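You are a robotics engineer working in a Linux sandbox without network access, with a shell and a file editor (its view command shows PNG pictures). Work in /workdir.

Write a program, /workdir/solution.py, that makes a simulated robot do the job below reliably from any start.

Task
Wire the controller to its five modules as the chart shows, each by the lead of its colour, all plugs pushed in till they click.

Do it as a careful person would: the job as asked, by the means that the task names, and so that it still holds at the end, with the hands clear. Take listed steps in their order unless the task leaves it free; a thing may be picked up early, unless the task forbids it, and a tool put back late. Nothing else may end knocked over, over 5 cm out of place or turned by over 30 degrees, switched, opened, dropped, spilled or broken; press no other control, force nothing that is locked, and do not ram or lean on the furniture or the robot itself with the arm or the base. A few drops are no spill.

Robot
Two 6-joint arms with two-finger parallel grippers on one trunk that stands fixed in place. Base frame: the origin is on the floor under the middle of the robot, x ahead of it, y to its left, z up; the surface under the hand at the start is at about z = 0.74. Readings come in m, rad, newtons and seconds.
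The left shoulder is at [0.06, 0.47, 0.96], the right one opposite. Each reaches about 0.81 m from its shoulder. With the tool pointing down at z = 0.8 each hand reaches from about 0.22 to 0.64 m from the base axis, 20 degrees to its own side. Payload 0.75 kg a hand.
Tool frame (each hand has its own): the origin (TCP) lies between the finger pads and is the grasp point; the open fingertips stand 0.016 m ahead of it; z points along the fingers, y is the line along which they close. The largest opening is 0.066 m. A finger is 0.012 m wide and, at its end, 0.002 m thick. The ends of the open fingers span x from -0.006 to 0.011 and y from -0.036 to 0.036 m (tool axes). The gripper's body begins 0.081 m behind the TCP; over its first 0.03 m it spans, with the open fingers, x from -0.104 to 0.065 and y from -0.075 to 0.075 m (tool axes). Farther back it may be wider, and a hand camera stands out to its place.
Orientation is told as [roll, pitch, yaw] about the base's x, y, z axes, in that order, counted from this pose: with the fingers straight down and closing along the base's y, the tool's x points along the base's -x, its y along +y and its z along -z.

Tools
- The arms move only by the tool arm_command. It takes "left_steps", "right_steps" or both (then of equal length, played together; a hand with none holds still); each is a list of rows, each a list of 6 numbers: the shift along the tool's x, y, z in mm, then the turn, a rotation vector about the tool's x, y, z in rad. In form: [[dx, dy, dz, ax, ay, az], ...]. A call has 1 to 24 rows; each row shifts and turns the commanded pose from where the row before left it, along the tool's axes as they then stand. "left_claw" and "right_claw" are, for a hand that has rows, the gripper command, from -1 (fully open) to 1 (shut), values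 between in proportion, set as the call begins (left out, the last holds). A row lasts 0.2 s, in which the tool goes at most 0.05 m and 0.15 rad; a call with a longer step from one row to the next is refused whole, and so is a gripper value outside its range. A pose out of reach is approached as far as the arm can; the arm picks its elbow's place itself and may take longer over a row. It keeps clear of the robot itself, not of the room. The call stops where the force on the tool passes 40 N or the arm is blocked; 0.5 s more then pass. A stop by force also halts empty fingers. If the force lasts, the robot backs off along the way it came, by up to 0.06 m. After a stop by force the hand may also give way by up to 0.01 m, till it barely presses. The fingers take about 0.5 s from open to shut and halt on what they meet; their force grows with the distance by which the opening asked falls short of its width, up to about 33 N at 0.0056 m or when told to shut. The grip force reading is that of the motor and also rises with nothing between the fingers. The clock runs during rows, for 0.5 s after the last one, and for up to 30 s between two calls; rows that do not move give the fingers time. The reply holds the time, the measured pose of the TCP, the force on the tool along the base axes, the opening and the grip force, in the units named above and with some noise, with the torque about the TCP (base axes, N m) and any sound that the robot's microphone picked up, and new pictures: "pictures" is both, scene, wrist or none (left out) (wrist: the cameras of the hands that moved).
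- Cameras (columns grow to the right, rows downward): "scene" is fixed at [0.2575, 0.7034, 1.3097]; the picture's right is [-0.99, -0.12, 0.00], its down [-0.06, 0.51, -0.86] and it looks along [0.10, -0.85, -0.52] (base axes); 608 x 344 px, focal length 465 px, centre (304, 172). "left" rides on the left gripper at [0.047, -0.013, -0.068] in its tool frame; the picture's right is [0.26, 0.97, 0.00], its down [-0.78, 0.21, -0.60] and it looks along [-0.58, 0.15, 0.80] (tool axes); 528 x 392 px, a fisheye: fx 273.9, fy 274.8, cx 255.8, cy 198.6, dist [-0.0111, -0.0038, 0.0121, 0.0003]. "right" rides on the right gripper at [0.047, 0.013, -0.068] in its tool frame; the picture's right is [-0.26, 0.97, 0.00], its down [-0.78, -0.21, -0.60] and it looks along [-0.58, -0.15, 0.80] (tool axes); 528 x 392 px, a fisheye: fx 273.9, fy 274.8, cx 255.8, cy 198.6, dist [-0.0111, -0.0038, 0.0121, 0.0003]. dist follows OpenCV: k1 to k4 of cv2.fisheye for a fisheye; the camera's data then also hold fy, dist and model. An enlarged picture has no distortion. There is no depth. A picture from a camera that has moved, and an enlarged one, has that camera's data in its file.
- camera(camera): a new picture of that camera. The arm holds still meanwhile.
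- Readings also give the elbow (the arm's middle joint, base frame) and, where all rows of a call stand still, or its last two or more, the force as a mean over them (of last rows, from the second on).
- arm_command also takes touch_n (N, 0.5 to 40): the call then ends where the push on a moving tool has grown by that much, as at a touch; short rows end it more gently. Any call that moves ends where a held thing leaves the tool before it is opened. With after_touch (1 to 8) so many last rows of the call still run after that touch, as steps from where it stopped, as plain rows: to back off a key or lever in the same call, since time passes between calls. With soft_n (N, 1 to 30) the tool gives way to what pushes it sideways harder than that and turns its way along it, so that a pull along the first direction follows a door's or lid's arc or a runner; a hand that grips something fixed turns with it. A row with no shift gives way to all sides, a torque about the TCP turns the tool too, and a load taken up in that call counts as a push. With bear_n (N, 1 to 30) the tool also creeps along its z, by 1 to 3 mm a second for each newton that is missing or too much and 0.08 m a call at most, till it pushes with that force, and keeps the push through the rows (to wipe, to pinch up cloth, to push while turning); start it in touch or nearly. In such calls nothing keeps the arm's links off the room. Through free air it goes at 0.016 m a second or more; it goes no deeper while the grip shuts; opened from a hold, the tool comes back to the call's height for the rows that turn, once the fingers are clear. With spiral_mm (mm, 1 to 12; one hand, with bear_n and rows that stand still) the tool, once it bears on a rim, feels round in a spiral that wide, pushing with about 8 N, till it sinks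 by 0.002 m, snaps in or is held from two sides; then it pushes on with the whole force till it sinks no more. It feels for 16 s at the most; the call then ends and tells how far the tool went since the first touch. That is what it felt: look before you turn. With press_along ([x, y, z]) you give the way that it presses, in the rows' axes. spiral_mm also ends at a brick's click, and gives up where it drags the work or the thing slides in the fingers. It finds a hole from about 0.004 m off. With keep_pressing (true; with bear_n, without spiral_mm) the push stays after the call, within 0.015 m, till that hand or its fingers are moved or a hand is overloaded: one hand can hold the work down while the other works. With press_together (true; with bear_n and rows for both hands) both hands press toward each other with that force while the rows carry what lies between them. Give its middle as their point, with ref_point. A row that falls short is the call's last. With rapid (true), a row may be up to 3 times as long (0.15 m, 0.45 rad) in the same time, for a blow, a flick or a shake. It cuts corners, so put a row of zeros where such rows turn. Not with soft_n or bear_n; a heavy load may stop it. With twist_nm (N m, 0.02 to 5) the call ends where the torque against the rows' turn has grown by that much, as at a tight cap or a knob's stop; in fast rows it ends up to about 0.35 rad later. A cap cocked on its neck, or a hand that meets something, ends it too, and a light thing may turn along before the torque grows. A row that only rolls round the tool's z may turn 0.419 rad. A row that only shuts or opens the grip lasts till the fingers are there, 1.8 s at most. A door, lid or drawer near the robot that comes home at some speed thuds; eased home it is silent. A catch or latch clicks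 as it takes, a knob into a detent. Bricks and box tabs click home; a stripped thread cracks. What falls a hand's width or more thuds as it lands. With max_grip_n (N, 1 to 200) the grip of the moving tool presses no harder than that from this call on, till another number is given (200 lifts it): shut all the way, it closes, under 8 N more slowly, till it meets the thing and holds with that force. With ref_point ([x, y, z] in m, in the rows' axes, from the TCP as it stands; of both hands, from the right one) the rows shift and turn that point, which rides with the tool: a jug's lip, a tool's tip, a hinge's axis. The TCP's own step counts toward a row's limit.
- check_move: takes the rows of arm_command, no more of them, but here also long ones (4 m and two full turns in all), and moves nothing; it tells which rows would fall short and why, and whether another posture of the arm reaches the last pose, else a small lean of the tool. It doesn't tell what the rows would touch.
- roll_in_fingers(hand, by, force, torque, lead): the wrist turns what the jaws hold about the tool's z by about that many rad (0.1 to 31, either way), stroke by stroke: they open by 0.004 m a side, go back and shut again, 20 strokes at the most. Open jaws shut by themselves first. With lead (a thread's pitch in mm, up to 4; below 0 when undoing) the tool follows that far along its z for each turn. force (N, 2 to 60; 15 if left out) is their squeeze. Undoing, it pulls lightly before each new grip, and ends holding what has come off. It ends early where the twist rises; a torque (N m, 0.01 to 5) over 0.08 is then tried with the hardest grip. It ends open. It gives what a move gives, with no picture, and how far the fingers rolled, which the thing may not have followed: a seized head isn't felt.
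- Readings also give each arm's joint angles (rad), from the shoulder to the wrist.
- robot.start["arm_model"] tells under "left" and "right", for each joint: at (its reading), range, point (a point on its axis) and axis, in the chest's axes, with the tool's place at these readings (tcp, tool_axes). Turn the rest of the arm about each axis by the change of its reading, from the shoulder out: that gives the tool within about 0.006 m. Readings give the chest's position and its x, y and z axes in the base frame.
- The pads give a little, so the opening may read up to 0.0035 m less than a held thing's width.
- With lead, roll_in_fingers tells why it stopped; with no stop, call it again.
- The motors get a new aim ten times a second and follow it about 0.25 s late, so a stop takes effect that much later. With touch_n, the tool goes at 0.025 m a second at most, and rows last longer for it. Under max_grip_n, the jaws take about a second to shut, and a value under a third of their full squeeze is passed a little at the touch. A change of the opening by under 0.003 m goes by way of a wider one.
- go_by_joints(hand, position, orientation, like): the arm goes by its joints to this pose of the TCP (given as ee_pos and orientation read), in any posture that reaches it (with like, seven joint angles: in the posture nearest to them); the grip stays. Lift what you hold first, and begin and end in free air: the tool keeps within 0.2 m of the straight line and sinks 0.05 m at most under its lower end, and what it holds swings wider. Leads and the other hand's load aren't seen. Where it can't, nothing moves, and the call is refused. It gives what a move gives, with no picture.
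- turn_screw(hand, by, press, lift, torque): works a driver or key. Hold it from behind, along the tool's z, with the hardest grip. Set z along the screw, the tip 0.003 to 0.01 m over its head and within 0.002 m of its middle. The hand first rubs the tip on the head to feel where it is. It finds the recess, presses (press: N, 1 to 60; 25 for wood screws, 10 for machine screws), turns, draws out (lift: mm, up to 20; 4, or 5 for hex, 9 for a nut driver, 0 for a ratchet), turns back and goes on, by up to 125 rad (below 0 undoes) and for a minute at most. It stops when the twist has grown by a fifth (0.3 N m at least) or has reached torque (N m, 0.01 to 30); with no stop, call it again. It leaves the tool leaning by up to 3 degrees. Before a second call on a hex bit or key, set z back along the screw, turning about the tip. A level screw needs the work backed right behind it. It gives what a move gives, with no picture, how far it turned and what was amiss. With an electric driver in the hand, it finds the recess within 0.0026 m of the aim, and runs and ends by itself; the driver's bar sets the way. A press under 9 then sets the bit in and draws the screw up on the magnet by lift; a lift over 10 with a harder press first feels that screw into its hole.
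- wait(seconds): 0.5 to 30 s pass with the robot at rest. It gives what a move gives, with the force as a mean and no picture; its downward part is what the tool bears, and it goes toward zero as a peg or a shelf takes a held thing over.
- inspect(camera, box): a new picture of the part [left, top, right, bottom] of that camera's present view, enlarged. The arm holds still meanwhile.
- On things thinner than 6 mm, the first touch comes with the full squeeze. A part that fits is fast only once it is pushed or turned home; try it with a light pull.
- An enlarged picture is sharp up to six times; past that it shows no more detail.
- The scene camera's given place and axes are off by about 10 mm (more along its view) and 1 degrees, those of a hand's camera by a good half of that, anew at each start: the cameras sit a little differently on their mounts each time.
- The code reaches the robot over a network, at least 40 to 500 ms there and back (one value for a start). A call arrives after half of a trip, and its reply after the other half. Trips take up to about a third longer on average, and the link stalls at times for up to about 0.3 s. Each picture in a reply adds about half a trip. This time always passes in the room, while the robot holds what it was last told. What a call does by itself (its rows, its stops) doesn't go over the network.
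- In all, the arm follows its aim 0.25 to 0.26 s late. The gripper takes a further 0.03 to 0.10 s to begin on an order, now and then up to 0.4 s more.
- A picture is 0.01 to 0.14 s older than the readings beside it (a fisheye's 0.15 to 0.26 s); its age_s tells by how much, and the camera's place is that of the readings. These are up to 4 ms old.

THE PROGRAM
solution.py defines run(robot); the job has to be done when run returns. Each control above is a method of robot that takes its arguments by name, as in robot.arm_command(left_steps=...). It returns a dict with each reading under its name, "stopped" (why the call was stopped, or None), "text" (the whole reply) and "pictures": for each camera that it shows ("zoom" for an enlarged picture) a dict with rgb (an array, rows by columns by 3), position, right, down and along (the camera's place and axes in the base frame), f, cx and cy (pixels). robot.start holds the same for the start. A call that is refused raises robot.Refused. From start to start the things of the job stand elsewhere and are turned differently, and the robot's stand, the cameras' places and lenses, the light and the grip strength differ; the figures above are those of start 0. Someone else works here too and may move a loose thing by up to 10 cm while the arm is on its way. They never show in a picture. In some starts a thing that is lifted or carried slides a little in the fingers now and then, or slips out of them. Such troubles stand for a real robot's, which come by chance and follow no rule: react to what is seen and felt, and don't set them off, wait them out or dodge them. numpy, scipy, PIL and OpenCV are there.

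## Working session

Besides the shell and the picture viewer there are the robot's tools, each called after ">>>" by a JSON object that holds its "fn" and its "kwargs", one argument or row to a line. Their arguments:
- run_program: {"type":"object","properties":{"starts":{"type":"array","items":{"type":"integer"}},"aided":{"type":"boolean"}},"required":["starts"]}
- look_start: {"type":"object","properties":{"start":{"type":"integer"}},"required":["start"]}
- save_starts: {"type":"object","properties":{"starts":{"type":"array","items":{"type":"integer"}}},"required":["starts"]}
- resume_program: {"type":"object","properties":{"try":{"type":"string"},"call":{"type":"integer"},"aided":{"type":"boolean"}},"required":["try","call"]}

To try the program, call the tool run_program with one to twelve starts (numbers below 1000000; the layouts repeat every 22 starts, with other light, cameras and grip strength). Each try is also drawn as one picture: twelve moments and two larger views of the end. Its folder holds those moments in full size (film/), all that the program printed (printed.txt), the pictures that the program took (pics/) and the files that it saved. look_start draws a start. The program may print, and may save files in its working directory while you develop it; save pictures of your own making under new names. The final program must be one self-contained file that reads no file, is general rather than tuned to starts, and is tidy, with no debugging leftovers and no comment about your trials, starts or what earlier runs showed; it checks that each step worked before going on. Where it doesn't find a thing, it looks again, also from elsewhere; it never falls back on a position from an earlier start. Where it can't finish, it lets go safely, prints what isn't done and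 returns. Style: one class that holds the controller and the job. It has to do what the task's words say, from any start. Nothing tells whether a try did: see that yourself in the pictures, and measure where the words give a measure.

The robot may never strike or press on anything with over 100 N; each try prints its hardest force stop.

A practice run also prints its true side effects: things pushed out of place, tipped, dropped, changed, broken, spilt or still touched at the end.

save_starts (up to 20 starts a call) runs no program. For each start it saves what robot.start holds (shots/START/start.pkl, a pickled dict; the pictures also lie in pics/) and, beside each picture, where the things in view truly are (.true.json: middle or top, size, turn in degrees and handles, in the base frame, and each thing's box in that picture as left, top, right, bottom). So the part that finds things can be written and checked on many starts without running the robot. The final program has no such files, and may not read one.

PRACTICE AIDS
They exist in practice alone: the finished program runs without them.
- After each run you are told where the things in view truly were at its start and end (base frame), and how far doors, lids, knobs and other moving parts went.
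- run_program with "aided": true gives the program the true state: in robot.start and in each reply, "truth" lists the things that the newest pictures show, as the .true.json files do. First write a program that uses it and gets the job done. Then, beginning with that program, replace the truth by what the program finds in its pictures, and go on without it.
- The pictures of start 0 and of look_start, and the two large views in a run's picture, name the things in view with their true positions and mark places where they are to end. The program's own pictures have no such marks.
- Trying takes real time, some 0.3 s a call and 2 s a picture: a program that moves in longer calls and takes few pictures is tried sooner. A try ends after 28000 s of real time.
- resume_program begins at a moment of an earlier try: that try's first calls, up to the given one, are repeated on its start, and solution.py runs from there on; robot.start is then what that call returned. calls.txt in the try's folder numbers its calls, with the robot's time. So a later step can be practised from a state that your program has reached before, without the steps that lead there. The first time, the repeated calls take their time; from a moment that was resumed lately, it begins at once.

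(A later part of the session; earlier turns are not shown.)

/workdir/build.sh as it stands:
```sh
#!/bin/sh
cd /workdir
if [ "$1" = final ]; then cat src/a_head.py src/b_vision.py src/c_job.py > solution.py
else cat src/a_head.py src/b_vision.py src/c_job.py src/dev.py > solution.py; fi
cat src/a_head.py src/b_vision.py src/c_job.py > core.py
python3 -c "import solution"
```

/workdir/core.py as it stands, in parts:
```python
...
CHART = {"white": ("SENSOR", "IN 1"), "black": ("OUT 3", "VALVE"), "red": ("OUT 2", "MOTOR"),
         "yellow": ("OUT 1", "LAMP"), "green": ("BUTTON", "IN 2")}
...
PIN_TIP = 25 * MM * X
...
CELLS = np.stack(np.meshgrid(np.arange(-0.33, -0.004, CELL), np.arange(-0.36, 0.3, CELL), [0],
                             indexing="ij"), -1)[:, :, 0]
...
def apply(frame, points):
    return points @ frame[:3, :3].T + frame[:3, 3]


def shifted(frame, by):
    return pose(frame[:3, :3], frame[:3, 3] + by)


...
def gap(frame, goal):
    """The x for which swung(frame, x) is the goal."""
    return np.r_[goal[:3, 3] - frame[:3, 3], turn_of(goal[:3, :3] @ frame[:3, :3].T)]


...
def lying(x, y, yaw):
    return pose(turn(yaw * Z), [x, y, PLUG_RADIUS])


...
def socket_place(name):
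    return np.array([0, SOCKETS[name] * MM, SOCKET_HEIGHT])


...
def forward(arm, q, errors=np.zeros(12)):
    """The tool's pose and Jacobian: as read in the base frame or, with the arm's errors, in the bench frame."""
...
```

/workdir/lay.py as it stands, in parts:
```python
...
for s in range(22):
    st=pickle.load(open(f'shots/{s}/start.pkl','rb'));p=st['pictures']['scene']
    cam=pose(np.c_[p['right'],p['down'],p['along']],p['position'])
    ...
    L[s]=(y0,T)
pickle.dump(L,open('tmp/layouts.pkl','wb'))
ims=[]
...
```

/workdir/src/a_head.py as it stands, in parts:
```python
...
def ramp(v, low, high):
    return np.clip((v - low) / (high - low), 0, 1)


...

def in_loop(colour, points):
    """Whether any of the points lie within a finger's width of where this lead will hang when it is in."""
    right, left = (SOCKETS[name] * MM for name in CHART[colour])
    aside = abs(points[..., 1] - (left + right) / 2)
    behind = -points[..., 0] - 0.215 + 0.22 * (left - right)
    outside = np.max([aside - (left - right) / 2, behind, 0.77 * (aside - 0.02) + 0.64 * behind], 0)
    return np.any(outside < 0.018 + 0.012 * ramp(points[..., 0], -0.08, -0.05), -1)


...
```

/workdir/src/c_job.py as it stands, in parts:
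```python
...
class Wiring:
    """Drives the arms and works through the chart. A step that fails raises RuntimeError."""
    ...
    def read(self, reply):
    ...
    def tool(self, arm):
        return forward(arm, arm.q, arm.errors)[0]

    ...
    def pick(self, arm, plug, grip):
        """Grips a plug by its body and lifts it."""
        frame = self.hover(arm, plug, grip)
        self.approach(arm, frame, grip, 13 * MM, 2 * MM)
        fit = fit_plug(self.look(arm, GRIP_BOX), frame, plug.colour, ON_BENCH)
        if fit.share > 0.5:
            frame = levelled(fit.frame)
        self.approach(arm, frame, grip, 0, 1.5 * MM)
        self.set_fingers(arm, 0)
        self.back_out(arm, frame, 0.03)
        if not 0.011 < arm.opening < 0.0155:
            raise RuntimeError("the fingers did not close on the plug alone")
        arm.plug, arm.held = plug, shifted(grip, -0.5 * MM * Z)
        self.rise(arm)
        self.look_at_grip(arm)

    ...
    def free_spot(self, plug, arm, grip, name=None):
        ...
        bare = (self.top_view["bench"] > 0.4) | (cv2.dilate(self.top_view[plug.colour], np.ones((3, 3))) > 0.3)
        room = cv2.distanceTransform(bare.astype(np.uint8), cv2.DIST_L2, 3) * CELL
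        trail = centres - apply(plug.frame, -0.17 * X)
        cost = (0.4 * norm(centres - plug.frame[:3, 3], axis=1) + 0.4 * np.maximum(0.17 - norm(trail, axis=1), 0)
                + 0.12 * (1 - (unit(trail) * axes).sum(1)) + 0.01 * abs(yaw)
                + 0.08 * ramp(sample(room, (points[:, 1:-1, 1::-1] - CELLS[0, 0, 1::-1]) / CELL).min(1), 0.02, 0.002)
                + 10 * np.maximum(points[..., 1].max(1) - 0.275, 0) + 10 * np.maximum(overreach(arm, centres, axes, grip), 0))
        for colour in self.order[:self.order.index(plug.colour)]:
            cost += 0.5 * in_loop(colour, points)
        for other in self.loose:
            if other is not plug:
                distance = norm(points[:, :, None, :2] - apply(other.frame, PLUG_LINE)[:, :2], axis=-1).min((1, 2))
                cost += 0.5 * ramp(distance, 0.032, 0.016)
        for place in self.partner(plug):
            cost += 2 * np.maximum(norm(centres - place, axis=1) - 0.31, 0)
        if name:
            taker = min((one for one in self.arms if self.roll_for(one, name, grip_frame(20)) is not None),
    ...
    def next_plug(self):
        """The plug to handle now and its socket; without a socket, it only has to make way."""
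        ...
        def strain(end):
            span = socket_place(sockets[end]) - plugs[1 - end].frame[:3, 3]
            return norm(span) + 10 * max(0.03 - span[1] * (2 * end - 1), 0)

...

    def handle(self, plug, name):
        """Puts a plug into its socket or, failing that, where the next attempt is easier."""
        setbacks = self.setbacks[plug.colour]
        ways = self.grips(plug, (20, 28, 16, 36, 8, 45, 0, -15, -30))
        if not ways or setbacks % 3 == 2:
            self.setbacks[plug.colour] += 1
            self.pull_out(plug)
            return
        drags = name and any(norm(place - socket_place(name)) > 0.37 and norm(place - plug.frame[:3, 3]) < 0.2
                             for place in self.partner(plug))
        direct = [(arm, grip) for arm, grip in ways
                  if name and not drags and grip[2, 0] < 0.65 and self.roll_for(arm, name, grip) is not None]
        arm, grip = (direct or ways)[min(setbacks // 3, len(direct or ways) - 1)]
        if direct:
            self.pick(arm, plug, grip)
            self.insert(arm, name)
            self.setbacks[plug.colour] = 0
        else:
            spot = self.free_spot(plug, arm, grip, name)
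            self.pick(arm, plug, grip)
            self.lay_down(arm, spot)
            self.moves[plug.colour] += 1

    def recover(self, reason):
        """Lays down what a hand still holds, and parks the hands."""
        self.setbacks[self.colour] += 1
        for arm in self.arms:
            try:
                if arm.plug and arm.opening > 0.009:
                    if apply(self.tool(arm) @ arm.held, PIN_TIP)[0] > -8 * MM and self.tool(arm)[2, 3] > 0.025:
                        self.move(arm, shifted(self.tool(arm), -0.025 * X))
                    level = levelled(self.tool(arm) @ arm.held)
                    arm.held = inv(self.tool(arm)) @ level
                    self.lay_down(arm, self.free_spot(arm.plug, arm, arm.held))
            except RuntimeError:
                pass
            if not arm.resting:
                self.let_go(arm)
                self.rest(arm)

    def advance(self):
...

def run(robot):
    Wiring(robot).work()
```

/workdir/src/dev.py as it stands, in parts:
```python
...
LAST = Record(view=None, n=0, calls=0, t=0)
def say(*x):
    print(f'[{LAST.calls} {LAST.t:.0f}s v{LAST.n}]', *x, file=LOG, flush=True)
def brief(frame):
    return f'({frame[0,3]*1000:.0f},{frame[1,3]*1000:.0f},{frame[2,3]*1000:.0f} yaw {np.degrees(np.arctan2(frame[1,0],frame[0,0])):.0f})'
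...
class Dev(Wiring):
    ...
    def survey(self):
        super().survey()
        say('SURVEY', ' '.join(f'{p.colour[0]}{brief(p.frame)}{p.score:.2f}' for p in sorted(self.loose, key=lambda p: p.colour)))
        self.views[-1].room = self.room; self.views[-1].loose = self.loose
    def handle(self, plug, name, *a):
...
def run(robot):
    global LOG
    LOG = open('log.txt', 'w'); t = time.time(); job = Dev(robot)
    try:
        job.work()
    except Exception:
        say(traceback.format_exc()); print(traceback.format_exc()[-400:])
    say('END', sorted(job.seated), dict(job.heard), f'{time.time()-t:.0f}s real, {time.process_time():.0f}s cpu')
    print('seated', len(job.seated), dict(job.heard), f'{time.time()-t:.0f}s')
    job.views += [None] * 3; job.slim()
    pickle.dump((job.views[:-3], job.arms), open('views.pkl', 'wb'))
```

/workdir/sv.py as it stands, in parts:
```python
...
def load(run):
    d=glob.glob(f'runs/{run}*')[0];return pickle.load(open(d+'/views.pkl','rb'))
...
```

```bash
cd /workdir && sed -i 's/arm.plug, arm.held = plug, shifted(grip, -0.5 \* MM \* Z)/arm.plug, arm.held = plug, grip/' src/c_job.py && python3 - <<'E'
s=open('src/dev.py').read()
a=s.index("    def handle(self, plug");b=s.index("def run(robot):")
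s=s[:a]+'''    def handle(self, plug, name):
        say('HANDLE', plug.colour, brief(plug.frame), name, ''.join(c[0] for c in self.order), self.setbacks[plug.colour])
        super().handle(plug, name)
    def pick(self, arm, plug, grip):
        say('  pick', arm.name, round(np.degrees(np.arcsin(grip[2, 0]))))
        return super().pick(arm, plug, grip)
    def pull_out(self, plug):
        say('  PULL'); super().pull_out(plug)
    def approach(self, arm, frame, grip, height, *a):
        say('   approach', brief(frame), round(height * 1000), max([n[2] for n in self.views[-1].notes] or [0]))
        return super().approach(arm, frame, grip, height, *a)
    def set_fingers(self, arm, opening):
        super().set_fingers(arm, opening)
        if opening == 0: say('   closed', arm.opening)
    def look_at_grip(self, arm):
        try:
            v = super().look_at_grip(arm)
        except RuntimeError:
            say('   in hand failed', [int(n[2]) for n in self.views[-1].notes], arm.opening); raise
        h = v.held = arm.held; v.tag = v.tag.split(' look')[0] + ' ' + traceback.extract_stack()[-2].name
        if 'pick' in v.tag: say('   held', h[:3, 3] * 1000, 'tilt', round(np.degrees(np.arcsin(h[2, 0])), 1), [int(n[2]) for n in v.notes])
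        return v
    def sight(self, arm):
        v = super().sight(arm); v.tag = v.tag[:-5] + traceback.extract_stack()[-2].name
        if 'survey' not in v.tag:
            f = max(v.notes, key=lambda n: n[2]); say('   sight', f[2], round(f[4], 2), gap(forward(arm, v.q, v.errors)[0] @ arm.mount, v.camera)[:3] * 1000)
        return v
    def measure_socket(self, arm, name, correction):
        c = super().measure_socket(arm, name, correction); v = self.views[-1]; f = v.notes[-1]
        tip = apply(self.tool(arm) @ arm.held, PIN_TIP); true = apply(inv(correction if c is None else c), tip)
        say('   line', 'tip', (true - socket_place(name)) * 1000, 'corr', (true - tip) * 1000, 'NOHOLE' if c is None else f'hole {f[5].get(name)} {f[2]}',
            'held', v.held[:3, 3] * 1000, round(np.degrees(np.arcsin(v.held[2, 0]))), max(n[2] for n in v.notes[:6]))
        return c
    def push(self, arm, lined_up):
        self.pushing = arm.held, lined_up
        try: return super().push(arm, lined_up)
        finally: self.pushing = None
    pushing = None
    def command(self, arm, rows, opening=None):
        super().command(arm, rows, opening)
        if self.pushing:
            held, lined = self.pushing
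            say('   push', (apply(self.tool(arm) @ held, PIN_TIP) - apply(lined @ held, PIN_TIP) - 0.004 * X) * 1000, np.degrees(gap(lined, self.tool(arm))[3:]), 'F', LAST.reply[arm.name + '_contact_force'])
    def lay_down(self, arm, spot):
        say('  lay', brief(spot)); super().lay_down(arm, spot)
    def check_sockets(self):
        before = set(self.seated); r = super().check_sockets()
        say('CHECK lost', before - self.seated, 'strays', [(n, round(p.out * 1000, 1)) for p, n in r]); return r
    fails = 0
    def recover(self, reason):
        say('SETBACK', reason); self.fails += 1; super().recover(reason)
    def advance(self):
        if self.fails >= MAX_FAILS or time.time() - self.began > MAX_REAL: raise KeyError('dev cap')
        super().advance()
MAX_FAILS, MAX_REAL = 8, 2400
'''+s[b:]
s=s.replace("job = Dev(robot)\n","job = Dev(robot); job.began = t\n").replace("print(traceback.format_exc()[-400:])","print(traceback.format_exc()[-300:] if 'dev cap' not in traceback.format_exc() else 'dev cap')")
s=s.replace("print('seated', len(job.seated), dict(job.heard), f'{time.time()-t:.0f}s')","print('seated', len(job.seated), dict(job.heard), 'setbacks', job.fails, f'{time.time()-t:.0f}s')")
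s=s.replace("self.views[-1].room = self.room; ","")
open('src/dev.py','w').write(s)
E
sh build.sh; cat > t29.py <<'E'
# offline planning test on the true layouts
import pickle,numpy as np,time,sys
from core import *
L=pickle.load(open('tmp/layouts.pkl','rb'))
FIX={20:0.14,21:0.09,17:-0.01}
class R: pass
for s,(y0,T) in L.items():
    y0=FIX.get(s,y0);r=R();r.start=pickle.load(open(f'shots/{s}/start.pkl','rb'));w=Wiring(r)
    for a in w.arms: a.errors[9:]=[-0.523,-y0,-0.74]
    w.loose=[Record(colour=t['name'].split()[0],frame=lying(t['centre'][0]-0.523,t['centre'][1]-y0,np.radians(t['yaw']+90)),score=1) for t in T if 'plug' in t['name']]
    w.top_view={n:np.full(CELLS.shape[:2],float(n=='bench')) for n in ['bench',*CHART]}
    out=[];t0=time.time();b=lambda f:f'({f[0,3]*1000:.0f},{f[1,3]*1000:.0f},{np.degrees(np.arctan2(f[1,0],f[0,0])):.0f})'
    def pick(arm,plug,grip): arm.plug=plug;w.tilt=round(np.degrees(np.arcsin(grip[2,0])))
    def insert(arm,name): w.seated.add(name);w.loose=[p for p in w.loose if p is not arm.plug];out.append(name.replace(' ','')[:4]+('' if w.tilt==20 else f'/{w.tilt}'))
    def lay(arm,spot): out.append(f'{arm.plug.colour[0]}{b(arm.plug.frame)}>{b(spot)}');arm.plug.frame=spot
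    def pull(plug): out.append('PULL'+plug.colour[0]+b(plug.frame));plug.frame=shifted(plug.frame,-0.05*plug.frame[:3,0])
    w.pick,w.insert,w.lay_down,w.pull_out=pick,insert,lay,pull
    try:
        for _ in range(25):
            if len(w.seated)==10: break
            w.handle(*w.next_plug())
    except RuntimeError as e: out.append(str(e))
    print(s,y0,' '.join(out),f'{time.time()-t0:.0f}s')
E
python3 t29.py
```

```text
0 0.04 g(-141,103,3)>(-130,180,15) y(-45,127,-19)>(-70,220,0) y(-62,76,-19)>(-160,-30,-60) w(-131,-134,4)>(-200,70,60) SENS w(-132,-187,-1)>(-200,70,60) IN1 VALV OUT3 MOTO OUT2 OUT1 y(-160,-30,-60)>(-220,-150,-75) LAMP IN2 BUTT 3s
1 0.14 y(-140,193,-24)>(-120,240,0) y(-161,143,-24)>(-170,200,0) IN2 BUTT SENS IN1 r(-74,-44,-25)>(-70,-40,-15) OUT3 VALV r(-70,-40,-15)>(-110,-200,-45) OUT2 MOTO y(-170,200,0)>(-200,-60,30) OUT1/28 LAMP 2s
2 0.09 g(-144,97,-12)>(-140,170,0) y(-53,154,-25)>(-80,190,-30) SENS w(-110,-153,30)>(-130,-20,60) IN1 r(-71,-85,-8)>(-110,-60,0) OUT3 VALV OUT2 MOTO y(-80,190,-30)>(-160,-60,0) OUT1 LAMP IN2 BUTT 2s
3 -0.01 g(-83,100,9)>(-70,190,45) y(-137,145,-1)>(-120,240,15) w(-82,-94,-5)>(-120,70,45) SENS IN1/28 OUT3 VALV MOTO OUT2 y(-136,199,-1)>(-120,-40,-45) IN2 BUTT OUT1 LAMP 2s
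4 0.04 y(-63,199,-6)>(-140,230,0) IN2 BUTT w(-133,-130,6)>(-160,30,45) SENS w(-128,-182,-2)>(-160,30,45) IN1 r(-116,-54,-32)>(-110,-50,-15) OUT3 VALV MOTO OUT2 y(-140,230,0)>(-140,-40,-15) OUT1 LAMP 2s
5 0.09 y(-89,224,-3)>(-90,240,0) y(-92,170,-3)>(-160,200,15) IN2 BUTT SENS w(-80,-149,10)>(-120,-40,45) IN1 r(-56,-58,-4)>(-70,-50,0) OUT3/36 VALV MOTO/36 OUT2 y(-160,200,15)>(-160,-60,0) OUT1 LAMP 2s
6 0.09 g(-152,86,17)>(-140,60,0) y(-60,141,26)>(-70,190,30) y(-34,91,26)>(-120,200,60) SENS IN1 VALV OUT3 r(-48,-8,2)>(-190,-190,-75) OUT2 MOTO y(-70,190,30)>(-240,-100,-60) OUT1 LAMP IN2 BUTT 3s
7 0.04 y(-122,168,37)>(-80,250,30) IN2 BUTT w(-57,-111,2)>(-130,10,45) SENS w(-60,-159,-7)>(-130,10,45) IN1 r(-84,-77,-1)>(-100,-60,0) OUT3 VALV OUT2 MOTO y(-154,212,37)>(-180,-40,-30) OUT1 LAMP 2s
8 -0.01 g(-132,94,-3)>(-160,0,-30) w(-98,-122,6)>(-160,100,60) IN1/28 SENS OUT3 VALV OUT2 MOTO y(-137,180,-17)>(-180,-40,-60) OUT1 LAMP BUTT IN2 2s
9 0.09 y(-128,189,-4)>(-130,230,15) y(-131,135,-4)>(-140,40,-30) IN2 BUTT SENS IN1 r(-68,-47,-13)>(-70,-50,0) OUT3 VALV OUT2 MOTO/36 y(-140,40,-30)>(-160,-60,0) OUT1 LAMP 2s
10 -0.01 y(-146,213,-23)>(-150,220,-15) y(-167,163,-23)>(-190,190,-15) IN2 BUTT w(-117,-96,9)>(-170,40,45) SENS IN1/36 r(-40,-97,9)>(-80,-10,30) OUT3 VALV MOTO OUT2 y(-190,190,-15)>(-160,-40,-45) OUT1 LAMP 2s
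11 0.04 g(-115,99,-18)>(-190,40,-45) w(-147,-122,14)>(-200,-30,45) SENS w(-136,-174,9)>(-240,80,75) IN1 OUT3 VALV OUT2 MOTO y(-93,176,0)>(-130,-50,-15) OUT1 LAMP BUTT IN2 2s
12 -0.01 g(-129,107,-6)>(-140,10,-30) y(-143,155,-35)>(-160,180,-15) w(-134,-115,-24)>(-170,100,45) IN1/28 SENS r(-51,-68,14)>(-70,-50,15) OUT3 VALV MOTO OUT2 y(-160,180,-15)>(-130,-40,-45) OUT1 LAMP BUTT IN2 3s
13 0.04 y(-93,197,25)>(-170,250,60) IN2 BUTT w(-113,-145,-155)>(-160,40,90) SENS w(-107,-193,169)>(-160,40,90) IN1 r(-57,-66,11)>(-70,-50,15) OUT3 VALV MOTO OUT2 y(-119,245,27)>(-240,-50,-60) OUT1 LAMP 2s
14 0.09 g(-116,110,-25)>(-150,20,-45) g(-139,61,-25)>(-110,60,0) SENS w(-120,-181,8)>(-150,-50,45) IN1 OUT3 VALV r(-80,-32,-32)>(-190,-190,-75) OUT2 MOTO y(-128,199,-35)>(-160,-60,0) OUT1/16 LAMP IN2 BUTT 3s
15 0.09 y(-134,175,10)>(-170,190,15) IN2 BUTT SENS/28 w(-60,-177,-24)>(-100,-90,0) IN1 OUT3 VALV MOTO OUT2 y(-170,190,15)>(-240,-70,-30) OUT1 LAMP 2s
16 0.14 y(-140,174,13)>(-180,180,30) IN2 BUTT SENS IN1 r(-133,-80,-26)>(-160,-50,-15) OUT3 VALV r(-160,-50,-15)>(-150,-220,-45) OUT2 MOTO y(-180,180,30)>(-220,-70,15) OUT1 LAMP 2s
17 -0.01 y(-78,189,31)>(-150,250,60) IN2 BUTT w(-105,-97,3)>(-170,40,45) SENS IN1/36 OUT3 VALV MOTO OUT2 y(-107,236,31)>(-120,-40,-45) OUT1 LAMP 2s
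18 0.09 y(-109,241,-20)>(-110,240,-15) y(-127,190,-20)>(-160,210,0) IN2 BUTT SENS w(-63,-165,-8)>(-130,-20,45) IN1 r(-74,-56,-22)>(-70,-40,-15) OUT3 VALV r(-70,-40,-15)>(-180,-190,-60) OUT2 MOTO y(-160,210,0)>(-160,-60,0) OUT1/16 LAMP 2s
19 -0.01 g(-127,102,16)>(-110,180,15) y(-35,138,-6)>(-70,230,15) y(-40,84,-6)>(-120,250,60) w(-101,-96,3)>(-150,90,60) SENS IN1/28 OUT3 VALV MOTO OUT2 y(-70,230,15)>(-120,-40,-45) IN2 BUTT OUT1 LAMP 3s
20 0.14 y(-98,163,-24)>(-100,180,-15) y(-119,113,-24)>(-100,220,0) SENS IN1/28 OUT2 MOTO OUT3 VALV g(-129,-9,2)>(-130,0,0) y(-100,180,-15)>(-220,-70,15) OUT1/16 LAMP BUTT IN2 2s
21 0.09 y(-125,191,10)>(-160,200,15) IN2 BUTT SENS IN1 OUT3 VALV MOTO OUT2 y(-160,200,15)>(-160,-60,0) OUT1 LAMP 2s
```

```bash
cd /workdir && python3 - <<'E'
s=open('src/a_head.py').read()
s=s.replace('''def in_loop(colour, points):
    """Whether any of the points lie within a finger's width of where this lead will hang when it is in."""''','''def in_loop(colour, points, margin=0.012):
    """Whether any of the points lie within the margin of where this lead will hang when it is in."""''')
s=s.replace("outside < 0.018 + 0.012 * ramp(points[..., 0], -0.08, -0.05)","outside < margin + 0.014 * ramp(points[..., 0], -0.07, -0.04)")
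open('src/a_head.py','w').write(s)
s=open('src/c_job.py').read()
s=s.replace("cost += 0.5 * in_loop(colour, points)","cost += 0.5 * in_loop(colour, points, 0.018) + 0.05 * in_loop(colour, points, 0.03)")
s=s.replace('''            return norm(span) + 10 * max(0.03 - span[1] * (2 * end - 1), 0)''','''            return (max(norm(span) - 0.3, 0.01 * norm(span)) + 10 * max(0.025 - span[1] * (2 * end - 1), 0)
                    + 5 * max(0.055 - norm((span - 0.08 * X)[:2]), 0))''')
open('src/c_job.py','w').write(s)
E
sh build.sh; python3 t29.py | cut -c1-230 | head -12
```

```text
0 0.04 g(-141,103,3)>(-130,190,15) y(-45,127,-19)>(-70,240,15) y(-62,76,-19)>(-170,-20,-60) IN2 BUTT w(-131,-134,4)>(-200,50,60) SENS w(-132,-187,-1)>(-200,50,60) IN1 OUT3 VALV MOTO OUT2 OUT1 y(-170,-20,-60)>(-230,-160,-75) LAMP 3
1 0.14 y(-140,193,-24)>(-120,250,0) y(-161,143,-24)>(-180,210,0) IN2 BUTT SENS IN1 OUT3 VALV r(-74,-44,-25)>(-130,-210,-60) OUT2 MOTO y(-180,210,0)>(-240,-60,15) OUT1/16 LAMP 2s
2 0.09 g(-144,97,-12)>(-130,180,0) y(-53,154,-25)>(-70,250,0) SENS w(-110,-153,30)>(-130,-20,60) IN1 r(-71,-85,-8)>(-80,10,15) OUT3 VALV r(-63,-31,-8)>(-200,-200,-75) OUT2 MOTO y(-31,204,-25)>(-180,-50,0) IN2 BUTT OUT1 LAMP 3s
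3 -0.01 g(-83,100,9)>(-70,240,45) y(-137,145,-1)>(-140,240,15) w(-82,-94,-5)>(-120,70,45) SENS IN1/28 OUT3 VALV MOTO OUT2 y(-136,199,-1)>(-140,-30,-45) BUTT IN2 OUT1 LAMP 2s
4 0.04 y(-63,199,-6)>(-140,240,15) IN2 BUTT w(-133,-130,6)>(-160,20,45) SENS w(-128,-182,-2)>(-160,20,45) IN1 OUT3 VALV MOTO OUT2 y(-140,240,15)>(-140,-40,-15) OUT1 LAMP 2s
5 0.09 g(-45,88,-22)>(-130,20,-60) SENS w(-80,-149,10)>(-120,-40,30) IN1 r(-56,-58,-4)>(-80,-40,0) OUT3/36 VALV MOTO/36 OUT2 y(-92,170,-3)>(-180,-50,0) OUT1 LAMP BUTT IN2 2s
6 0.09 g(-152,86,17)>(-140,40,0) y(-60,141,26)>(-70,200,45) y(-34,91,26)>(-110,210,60) SENS IN1 OUT3 VALV r(-48,-8,2)>(-200,-200,-75) OUT2 MOTO y(-70,200,45)>(-240,-110,-75) OUT1 LAMP BUTT IN2 2s
7 0.04 y(-122,168,37)>(-80,260,30) IN2 BUTT w(-57,-111,2)>(-140,0,45) SENS w(-60,-159,-7)>(-150,10,60) IN1 r(-84,-77,-1)>(-70,-190,-15) OUT3 VALV OUT2 MOTO y(-154,212,37)>(-140,-40,-15) OUT1 LAMP 2s
8 -0.01 g(-132,94,-3)>(-160,0,-30) w(-98,-122,6)>(-160,100,60) SENS IN1/28 OUT3 VALV MOTO OUT2 y(-137,180,-17)>(-200,-20,-60) OUT1 LAMP BUTT IN2 2s
9 0.09 g(-26,106,-23)>(-130,20,-60) y(-131,135,-4)>(-120,230,15) SENS IN1 OUT3 VALV r(-68,-47,-13)>(-200,-200,-75) OUT2 MOTO y(-128,189,-4)>(-230,-50,-15) BUTT IN2 OUT1 LAMP 2s
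10 -0.01 y(-146,213,-23)>(-140,240,0) y(-167,163,-23)>(-180,210,-15) IN2 BUTT w(-117,-96,9)>(-170,30,45) SENS IN1/36 r(-40,-97,9)>(-80,-10,30) OUT3 VALV MOTO OUT2 y(-180,210,-15)>(-150,-30,-45) OUT1 LAMP 2s
11 0.04 y(-93,176,0)>(-130,260,30) IN2 BUTT w(-147,-122,14)>(-170,30,45) SENS w(-136,-174,9)>(-170,30,60) IN1 OUT3 VALV MOTO OUT2 y(-93,230,0)>(-140,-40,-15) OUT1 LAMP 2s
```

>>> {"fn": "run_program", "kwargs": {
  "starts": [18,3,7,12,9,1,0,4]
}}

```text
start 18: the program ran to its end; ended at 746 s after 496 calls; force stops 0; side effects: none; picture: runs/016_start18/film.png
truly, at the start (base frame, m): green lead middle [0.303, 0.22, 0.743]; green plug middle [0.418, 0.209, 0.747], turned -109.0 degrees; green plug middle [0.4, 0.157, 0.747], turned -109.0 degrees; white lead middle [0.353, -0.033, 0.743]; white plug middle [0.467, -0.022, 0.747], turned -98.0 degrees; white plug middle [0.46, -0.075, 0.747], turned -98.0 degrees; black lead middle [0.282, -0.177, 0.743]; black plug middle [0.38, -0.118, 0.747], turned -72.0 degrees; black plug middle [0.397, -0.169, 0.747], turned -72.0 degrees; yellow lead middle [0.3, 0.345, 0.743]; yellow plug middle [0.414, 0.331, 0.747], turned -110.0 degrees; yellow plug middle [0.396, 0.28, 0.747], turned -110.0 degrees; red lead middle [0.355, 0.101, 0.743]; red plug middle [0.469, 0.085, 0.747], turned -112.0 degrees; red plug middle [0.449, 0.034, 0.747], turned -112.0 degrees; top cover middle [0.433, -0.305, 0.747], turned -90.0 degrees
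truly, at the end (base frame, m): green lead middle [0.405, 0.216, 0.76]; green plug middle [0.508, 0.305, 0.782], turned -90.0 degrees; green plug middle [0.507, 0.13, 0.781], turned -90.0 degrees; white lead middle [0.398, 0.208, 0.759]; white plug middle [0.507, 0.24, 0.781], turned -90.0 degrees; white plug middle [0.507, 0.17, 0.781], turned -88.0 degrees; black lead middle [0.399, -0.019, 0.76]; black plug middle [0.508, 0.01, 0.781], turned -90.0 degrees; black plug middle [0.507, -0.058, 0.782], turned -90.0 degrees; yellow lead middle [0.409, -0.013, 0.767]; yellow plug middle [0.507, 0.09, 0.781], turned -89.0 degrees; yellow plug middle [0.508, -0.12, 0.782], turned -91.0 degrees; red lead middle [0.414, -0.066, 0.766]; red plug middle [0.508, 0.05, 0.782], turned -90.0 degrees; red plug middle [0.508, -0.182, 0.782], turned -90.0 degrees; lamp core middle [0.343, -0.405, 0.752], turned -90.0 degrees
seated 10 {'snap': 10} setbacks 0 1059s

start 3: the program ran to its end; ended at 1550 s after 930 calls; force stops 2, the hardest at 41 N; side effects: none; picture: runs/016_start3/film.png
truly, at the start (base frame, m): green lead middle [0.334, 0.046, 0.743]; green plug middle [0.44, 0.09, 0.747], turned -81.0 degrees; green plug middle [0.448, 0.036, 0.747], turned -81.0 degrees; white lead middle [0.325, -0.121, 0.744]; white plug middle [0.441, -0.104, 0.747], turned -95.0 degrees; white plug middle [0.431, -0.155, 0.747], turned -97.0 degrees; black lead middle [0.327, -0.196, 0.746]; black plug middle [0.435, -0.235, 0.747], turned -124.0 degrees; black plug middle [0.406, -0.279, 0.747], turned -125.0 degrees; yellow lead middle [0.275, 0.164, 0.743]; yellow plug middle [0.387, 0.189, 0.747], turned -91.0 degrees; yellow plug middle [0.386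, 0.135, 0.747], turned -91.0 degrees; red lead middle [0.276, -0.042, 0.743]; red plug middle [0.383, -0.001, 0.747], turned -83.0 degrees; red plug middle [0.39, -0.055, 0.747], turned -83.0 degrees; divider disc middle [0.348, -0.43, 0.747], turned -90.0 degrees
truly, at the end (base frame, m): green lead middle [0.401, 0.115, 0.773]; green plug middle [0.507, 0.204, 0.782], turned -87.0 degrees; green plug middle [0.505, 0.031, 0.783], turned -93.0 degrees; white lead middle [0.411, 0.075, 0.778]; white plug middle [0.505, 0.139, 0.783], turned -89.0 degrees; white plug middle [0.485, 0.094, 0.754], turned -117.0 degrees; black lead middle [0.43, -0.061, 0.775]; yellow lead middle [0.349, 0.094, 0.757]; yellow plug middle [0.404, 0.047, 0.748], turned 92.0 degrees; yellow plug middle [0.313, -0.017, 0.75], turned -5.0 degrees; red lead middle [0.279, -0.081, 0.743]; red plug middle [0.314, 0.022, 0.748], turned -51.0 degrees; red plug middle [0.412, -0.047, 0.748], turned -63.0 degrees; divider disc middle [0.348, -0.43, 0.747], turned -90.0 degrees; lamp core middle [0.343, -0.505, 0.752], turned -90.0 degrees; top cover middle [0.433, -0.405, 0.747], turned -90.0 degrees
dev cap
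seated 6 {'snap': 7, 'pop': 2} setbacks 7 2401s

start 7: the program ran to its end; ended at 781 s after 524 calls; force stops 0; side effects: none; picture: runs/016_start7/film.png
truly, at the start (base frame, m): green lead middle [0.358, 0.079, 0.743]; green plug middle [0.455, 0.142, 0.747], turned -71.0 degrees; green plug middle [0.473, 0.091, 0.747], turned -71.0 degrees; white lead middle [0.353, -0.097, 0.743]; white plug middle [0.466, -0.071, 0.747], turned -88.0 degrees; white plug middle [0.463, -0.119, 0.747], turned -97.0 degrees; black lead middle [0.345, -0.156, 0.744]; black plug middle [0.455, -0.189, 0.747], turned -114.0 degrees; black plug middle [0.43, -0.231, 0.747], turned -120.0 degrees; yellow lead middle [0.296, 0.163, 0.743]; yellow plug middle [0.369, 0.252, 0.747], turned -53.0 degrees; yellow plug middle [0.401, 0.208, 0.747], turned -53.0 degrees; red lead middle [0.328, -0.008, 0.743]; red plug middle [0.441, 0.017, 0.747], turned -91.0 degrees; red plug middle [0.439, -0.037, 0.747], turned -91.0 degrees; top cover middle [0.433, -0.355, 0.747], turned -90.0 degrees
truly, at the end (base frame, m): green lead middle [0.405, 0.165, 0.76]; green plug middle [0.507, 0.255, 0.781], turned -90.0 degrees; green plug middle [0.508, 0.08, 0.782], turned -90.0 degrees; white lead middle [0.398, 0.158, 0.759]; white plug middle [0.507, 0.19, 0.781], turned -89.0 degrees; white plug middle [0.507, 0.12, 0.78], turned -89.0 degrees; black lead middle [0.399, -0.078, 0.761]; black plug middle [0.508, -0.04, 0.782], turned -91.0 degrees; black plug middle [0.508, -0.108, 0.782], turned -90.0 degrees; yellow lead middle [0.41, -0.07, 0.772]; yellow plug middle [0.508, -0.17, 0.781], turned 92.0 degrees; yellow plug middle [0.507, 0.04, 0.781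], turned -104.0 degrees; red lead middle [0.413, -0.117, 0.766]; red plug middle [0.507, 0.0, 0.781], turned -91.0 degrees; red plug middle [0.508, -0.232, 0.782], turned -90.0 degrees; divider disc middle [0.348, -0.38, 0.747], turned -90.0 degrees
seated 10 {'snap': 10} setbacks 0 1100s

start 12: the program ran to its end; ended at 1119 s after 599 calls; force stops 0; side effects: none; picture: runs/016_start12/film.png
truly, at the start (base frame, m): green lead middle [0.28, 0.081, 0.743]; green plug middle [0.394, 0.097, 0.747], turned -96.0 degrees; green plug middle [0.388, 0.043, 0.747], turned -96.0 degrees; white lead middle [0.277, -0.102, 0.745]; white plug middle [0.389, -0.125, 0.747], turned -114.0 degrees; white plug middle [0.366, -0.174, 0.747], turned -115.0 degrees; black lead middle [0.355, -0.323, 0.743]; black plug middle [0.443, -0.249, 0.747], turned -64.0 degrees; black plug middle [0.467, -0.298, 0.747], turned -64.0 degrees; yellow lead middle [0.304, 0.231, 0.743]; yellow plug middle [0.412, 0.189, 0.747], turned -125.0 degrees; yellow plug middle [0.38, 0.145, 0.747], turned -125.0 degrees; red lead middle [0.357, -0.078, 0.743]; red plug middle [0.459, -0.026, 0.747], turned -76.0 degrees; red plug middle [0.472, -0.078, 0.747], turned -76.0 degrees; divider disc middle [0.348, -0.43, 0.747], turned -90.0 degrees
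truly, at the end (base frame, m): green lead middle [0.414, 0.122, 0.771]; green plug middle [0.508, 0.03, 0.782], turned -90.0 degrees; green plug middle [0.508, 0.205, 0.782], turned -90.0 degrees; white lead middle [0.398, 0.101, 0.762]; white plug middle [0.508, 0.14, 0.782], turned -90.0 degrees; white plug middle [0.507, 0.07, 0.781], turned -89.0 degrees; black lead middle [0.407, -0.144, 0.765]; black plug middle [0.507, -0.09, 0.781], turned -90.0 degrees; black plug middle [0.507, -0.158, 0.781], turned -89.0 degrees; yellow lead middle [0.408, -0.115, 0.779]; yellow plug middle [0.508, -0.01, 0.781], turned -90.0 degrees; yellow plug middle [0.507, -0.22, 0.781], turned -89.0 degrees; red lead middle [0.412, -0.167, 0.78]; red plug middle [0.508, -0.05, 0.782], turned -89.0 degrees; red plug middle [0.507, -0.282, 0.781], turned -90.0 degrees; divider disc middle [0.348, -0.43, 0.747], turned -90.0 degrees
seated 10 {'snap': 10} setbacks 1 1414s

start 9: the program ran to its end; ended at 1157 s after 783 calls; force stops 1, the hardest at 40 N; side effects: none; picture: runs/016_start9/film.png
truly, at the start (base frame, m): green lead middle [0.384, 0.214, 0.743]; green plug middle [0.497, 0.196, 0.747], turned -113.0 degrees; green plug middle [0.476, 0.146, 0.747], turned -113.0 degrees; white lead middle [0.299, 0.004, 0.743]; white plug middle [0.413, -0.011, 0.747], turned -111.0 degrees; white plug middle [0.393, -0.062, 0.747], turned -111.0 degrees; black lead middle [0.266, -0.141, 0.743]; black plug middle [0.377, -0.11, 0.747], turned -88.0 degrees; black plug middle [0.379, -0.164, 0.747], turned -88.0 degrees; yellow lead middle [0.282, 0.26, 0.744]; yellow plug middle [0.395, 0.279, 0.747], turned -94.0 degrees; yellow plug middle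 [0.392, 0.225, 0.748], turned -94.0 degrees; red lead middle [0.353, 0.095, 0.743]; red plug middle [0.467, 0.096, 0.747], turned -103.0 degrees; red plug middle [0.455, 0.043, 0.747], turned -103.0 degrees; top cover middle [0.433, -0.305, 0.747], turned -90.0 degrees
truly, at the end (base frame, m): green lead middle [0.405, 0.204, 0.77]; green plug middle [0.507, 0.304, 0.782], turned -87.0 degrees; green plug middle [0.507, 0.13, 0.78], turned -88.0 degrees; white lead middle [0.398, 0.203, 0.761]; white plug middle [0.507, 0.24, 0.782], turned -89.0 degrees; white plug middle [0.507, 0.17, 0.781], turned -89.0 degrees; black lead middle [0.407, -0.041, 0.771]; black plug middle [0.507, 0.01, 0.781], turned -89.0 degrees; yellow lead middle [0.399, 0.113, 0.763]; yellow plug middle [0.502, 0.113, 0.754], turned -95.0 degrees; yellow plug middle [0.507, 0.09, 0.781], turned -93.0 degrees; red lead middle [0.412, -0.067, 0.784]; red plug middle [0.507, 0.049, 0.781], turned -88.0 degrees; lamp core middle [0.343, -0.405, 0.752], turned -90.0 degrees; divider disc middle [0.348, -0.33, 0.747], turned -90.0 degrees; lamp core middle [0.348, -0.465, 0.752], turned -90.0 degrees
dev cap
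seated 9 {'snap': 11, 'pop': 2} setbacks 8 1613s

start 1: the program ran to its end; ended at 1066 s after 592 calls; force stops 0; side effects: none; picture: runs/016_start1/film.png
truly, at the start (base frame, m): green lead middle [0.325, 0.248, 0.743]; green plug middle [0.442, 0.254, 0.747], turned -107.0 degrees; green plug middle [0.426, 0.202, 0.747], turned -107.0 degrees; white lead middle [0.341, 0.014, 0.743]; white plug middle [0.452, 0.044, 0.747], turned -88.0 degrees; white plug middle [0.453, -0.01, 0.747], turned -88.0 degrees; black lead middle [0.378, -0.131, 0.743]; black plug middle [0.466, -0.056, 0.747], turned -63.0 degrees; black plug middle [0.49, -0.104, 0.747], turned -63.0 degrees; yellow lead middle [0.27, 0.353, 0.743]; yellow plug middle [0.383, 0.333, 0.747], turned -114.0 degrees; yellow plug middle [0.362, 0.283, 0.747], turned -114.0 degrees; red lead middle [0.359, 0.168, 0.743]; red plug middle [0.472, 0.145, 0.747], turned -115.0 degrees; red plug middle [0.449, 0.096, 0.747], turned -115.0 degrees; divider disc middle [0.348, -0.28, 0.747], turned -90.0 degrees
truly, at the end (base frame, m): green lead middle [0.406, 0.262, 0.761]; green plug middle [0.508, 0.355, 0.782], turned -90.0 degrees; green plug middle [0.507, 0.18, 0.781], turned -90.0 degrees; white lead middle [0.398, 0.257, 0.76]; white plug middle [0.507, 0.29, 0.781], turned -90.0 degrees; white plug middle [0.507, 0.22, 0.781], turned -88.0 degrees; black lead middle [0.408, 0.02, 0.772]; black plug middle [0.507, 0.061, 0.781], turned -89.0 degrees; black plug middle [0.508, -0.008, 0.782], turned -90.0 degrees; yellow lead middle [0.41, 0.022, 0.784]; yellow plug middle [0.508, -0.07, 0.782], turned 92.0 degrees; yellow plug middle [0.507, 0.14, 0.781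], turned 92.0 degrees; red lead middle [0.414, -0.017, 0.761]; red plug middle [0.507, 0.1, 0.781], turned -89.0 degrees; red plug middle [0.508, -0.131, 0.782], turned -91.0 degrees; lamp core middle [0.343, -0.355, 0.752], turned -90.0 degrees
seated 10 {'snap': 10} setbacks 2 1289s

start 0: the program ran to its end; ended at 1164 s after 624 calls; force stops 0; side effects: none; picture: runs/016_start0/film.png
truly, at the start (base frame, m): green lead middle [0.272, 0.111, 0.743]; green plug middle [0.382, 0.143, 0.747], turned -87.0 degrees; green plug middle [0.385, 0.089, 0.747], turned -87.0 degrees; white lead middle [0.28, -0.12, 0.745]; white plug middle [0.392, -0.094, 0.747], turned -86.0 degrees; white plug middle [0.391, -0.147, 0.747], turned -91.0 degrees; black lead middle [0.352, -0.089, 0.744]; black plug middle [0.465, -0.058, 0.747], turned -87.0 degrees; black plug middle [0.463, -0.113, 0.747], turned -88.0 degrees; yellow lead middle [0.37, 0.191, 0.743]; yellow plug middle [0.478, 0.167, 0.747], turned -109.0 degrees; yellow plug middle [0.461, 0.116, 0.747], turned -109.0 degrees; red lead middle [0.333, -0.039, 0.744]; red plug middle [0.411, 0.047, 0.747], turned -58.0 degrees; red plug middle [0.441, 0.0, 0.747], turned -57.0 degrees; top cover middle [0.433, -0.355, 0.747], turned -90.0 degrees
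truly, at the end (base frame, m): green lead middle [0.405, 0.167, 0.764]; green plug middle [0.508, 0.255, 0.782], turned -90.0 degrees; green plug middle [0.508, 0.08, 0.782], turned -90.0 degrees; white lead middle [0.398, 0.152, 0.76]; white plug middle [0.507, 0.19, 0.781], turned -89.0 degrees; white plug middle [0.508, 0.12, 0.781], turned -90.0 degrees; black lead middle [0.426, -0.118, 0.772]; black plug middle [0.508, -0.04, 0.782], turned -89.0 degrees; black plug middle [0.507, -0.108, 0.781], turned -90.0 degrees; yellow lead middle [0.438, -0.069, 0.788]; yellow plug middle [0.506, 0.04, 0.782], turned -88.0 degrees; yellow plug middle [0.508, -0.17, 0.782], turned -90.0 degrees; red lead middle [0.416, -0.116, 0.764]; red plug middle [0.507, 0.001, 0.781], turned -91.0 degrees; red plug middle [0.508, -0.232, 0.782], turned -90.0 degrees; divider disc middle [0.348, -0.38, 0.747], turned -90.0 degrees
seated 10 {'snap': 10} setbacks 2 1532s

start 4: the program ran to its end; ended at 1504 s after 929 calls; force stops 1, the hardest at 40 N; side effects: none; picture: runs/016_start4/film.png
truly, at the start (base frame, m): green lead middle [0.307, 0.135, 0.744]; green plug middle [0.422, 0.151, 0.747], turned -97.0 degrees; green plug middle [0.415, 0.097, 0.747], turned -95.0 degrees; white lead middle [0.282, -0.124, 0.743]; white plug middle [0.39, -0.09, 0.747], turned -84.0 degrees; white plug middle [0.395, -0.142, 0.747], turned -92.0 degrees; black lead middle [0.308, -0.193, 0.744]; black plug middle [0.422, -0.196, 0.747], turned -104.0 degrees; black plug middle [0.407, -0.25, 0.747], turned -107.0 degrees; yellow lead middle [0.352, 0.277, 0.743]; yellow plug middle [0.466, 0.293, 0.747], turned -96.0 degrees; yellow plug middle [0.46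, 0.239, 0.747], turned -96.0 degrees; red lead middle [0.318, 0.067, 0.744]; red plug middle [0.424, 0.039, 0.747], turned -118.0 degrees; red plug middle [0.407, -0.014, 0.747], turned -122.0 degrees; divider disc middle [0.348, -0.38, 0.747], turned -90.0 degrees
truly, at the end (base frame, m): green lead middle [0.439, 0.111, 0.775]; green plug middle [0.505, 0.252, 0.782], turned -83.0 degrees; green plug middle [0.507, 0.08, 0.782], turned -90.0 degrees; white lead middle [0.399, 0.15, 0.766]; white plug middle [0.507, 0.19, 0.781], turned -83.0 degrees; white plug middle [0.507, 0.12, 0.783], turned -90.0 degrees; black lead middle [0.399, -0.065, 0.76]; black plug middle [0.508, -0.04, 0.782], turned -90.0 degrees; black plug middle [0.508, -0.108, 0.782], turned -90.0 degrees; yellow lead middle [0.323, 0.281, 0.743]; yellow plug middle [0.465, 0.291, 0.748], turned -89.0 degrees; yellow plug middle [0.388, 0.276, 0.747], turned -62.0 degrees; red lead middle [0.407, -0.056, 0.768]; red plug middle [0.507, -0.001, 0.782], turned 92.0 degrees; red plug middle [0.313, -0.15, 0.747], turned 177.0 degrees; divider disc middle [0.348, -0.38, 0.747], turned -90.0 degrees
dev cap
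seated 7 {'snap': 9, 'pop': 1} setbacks 8 2330s
```

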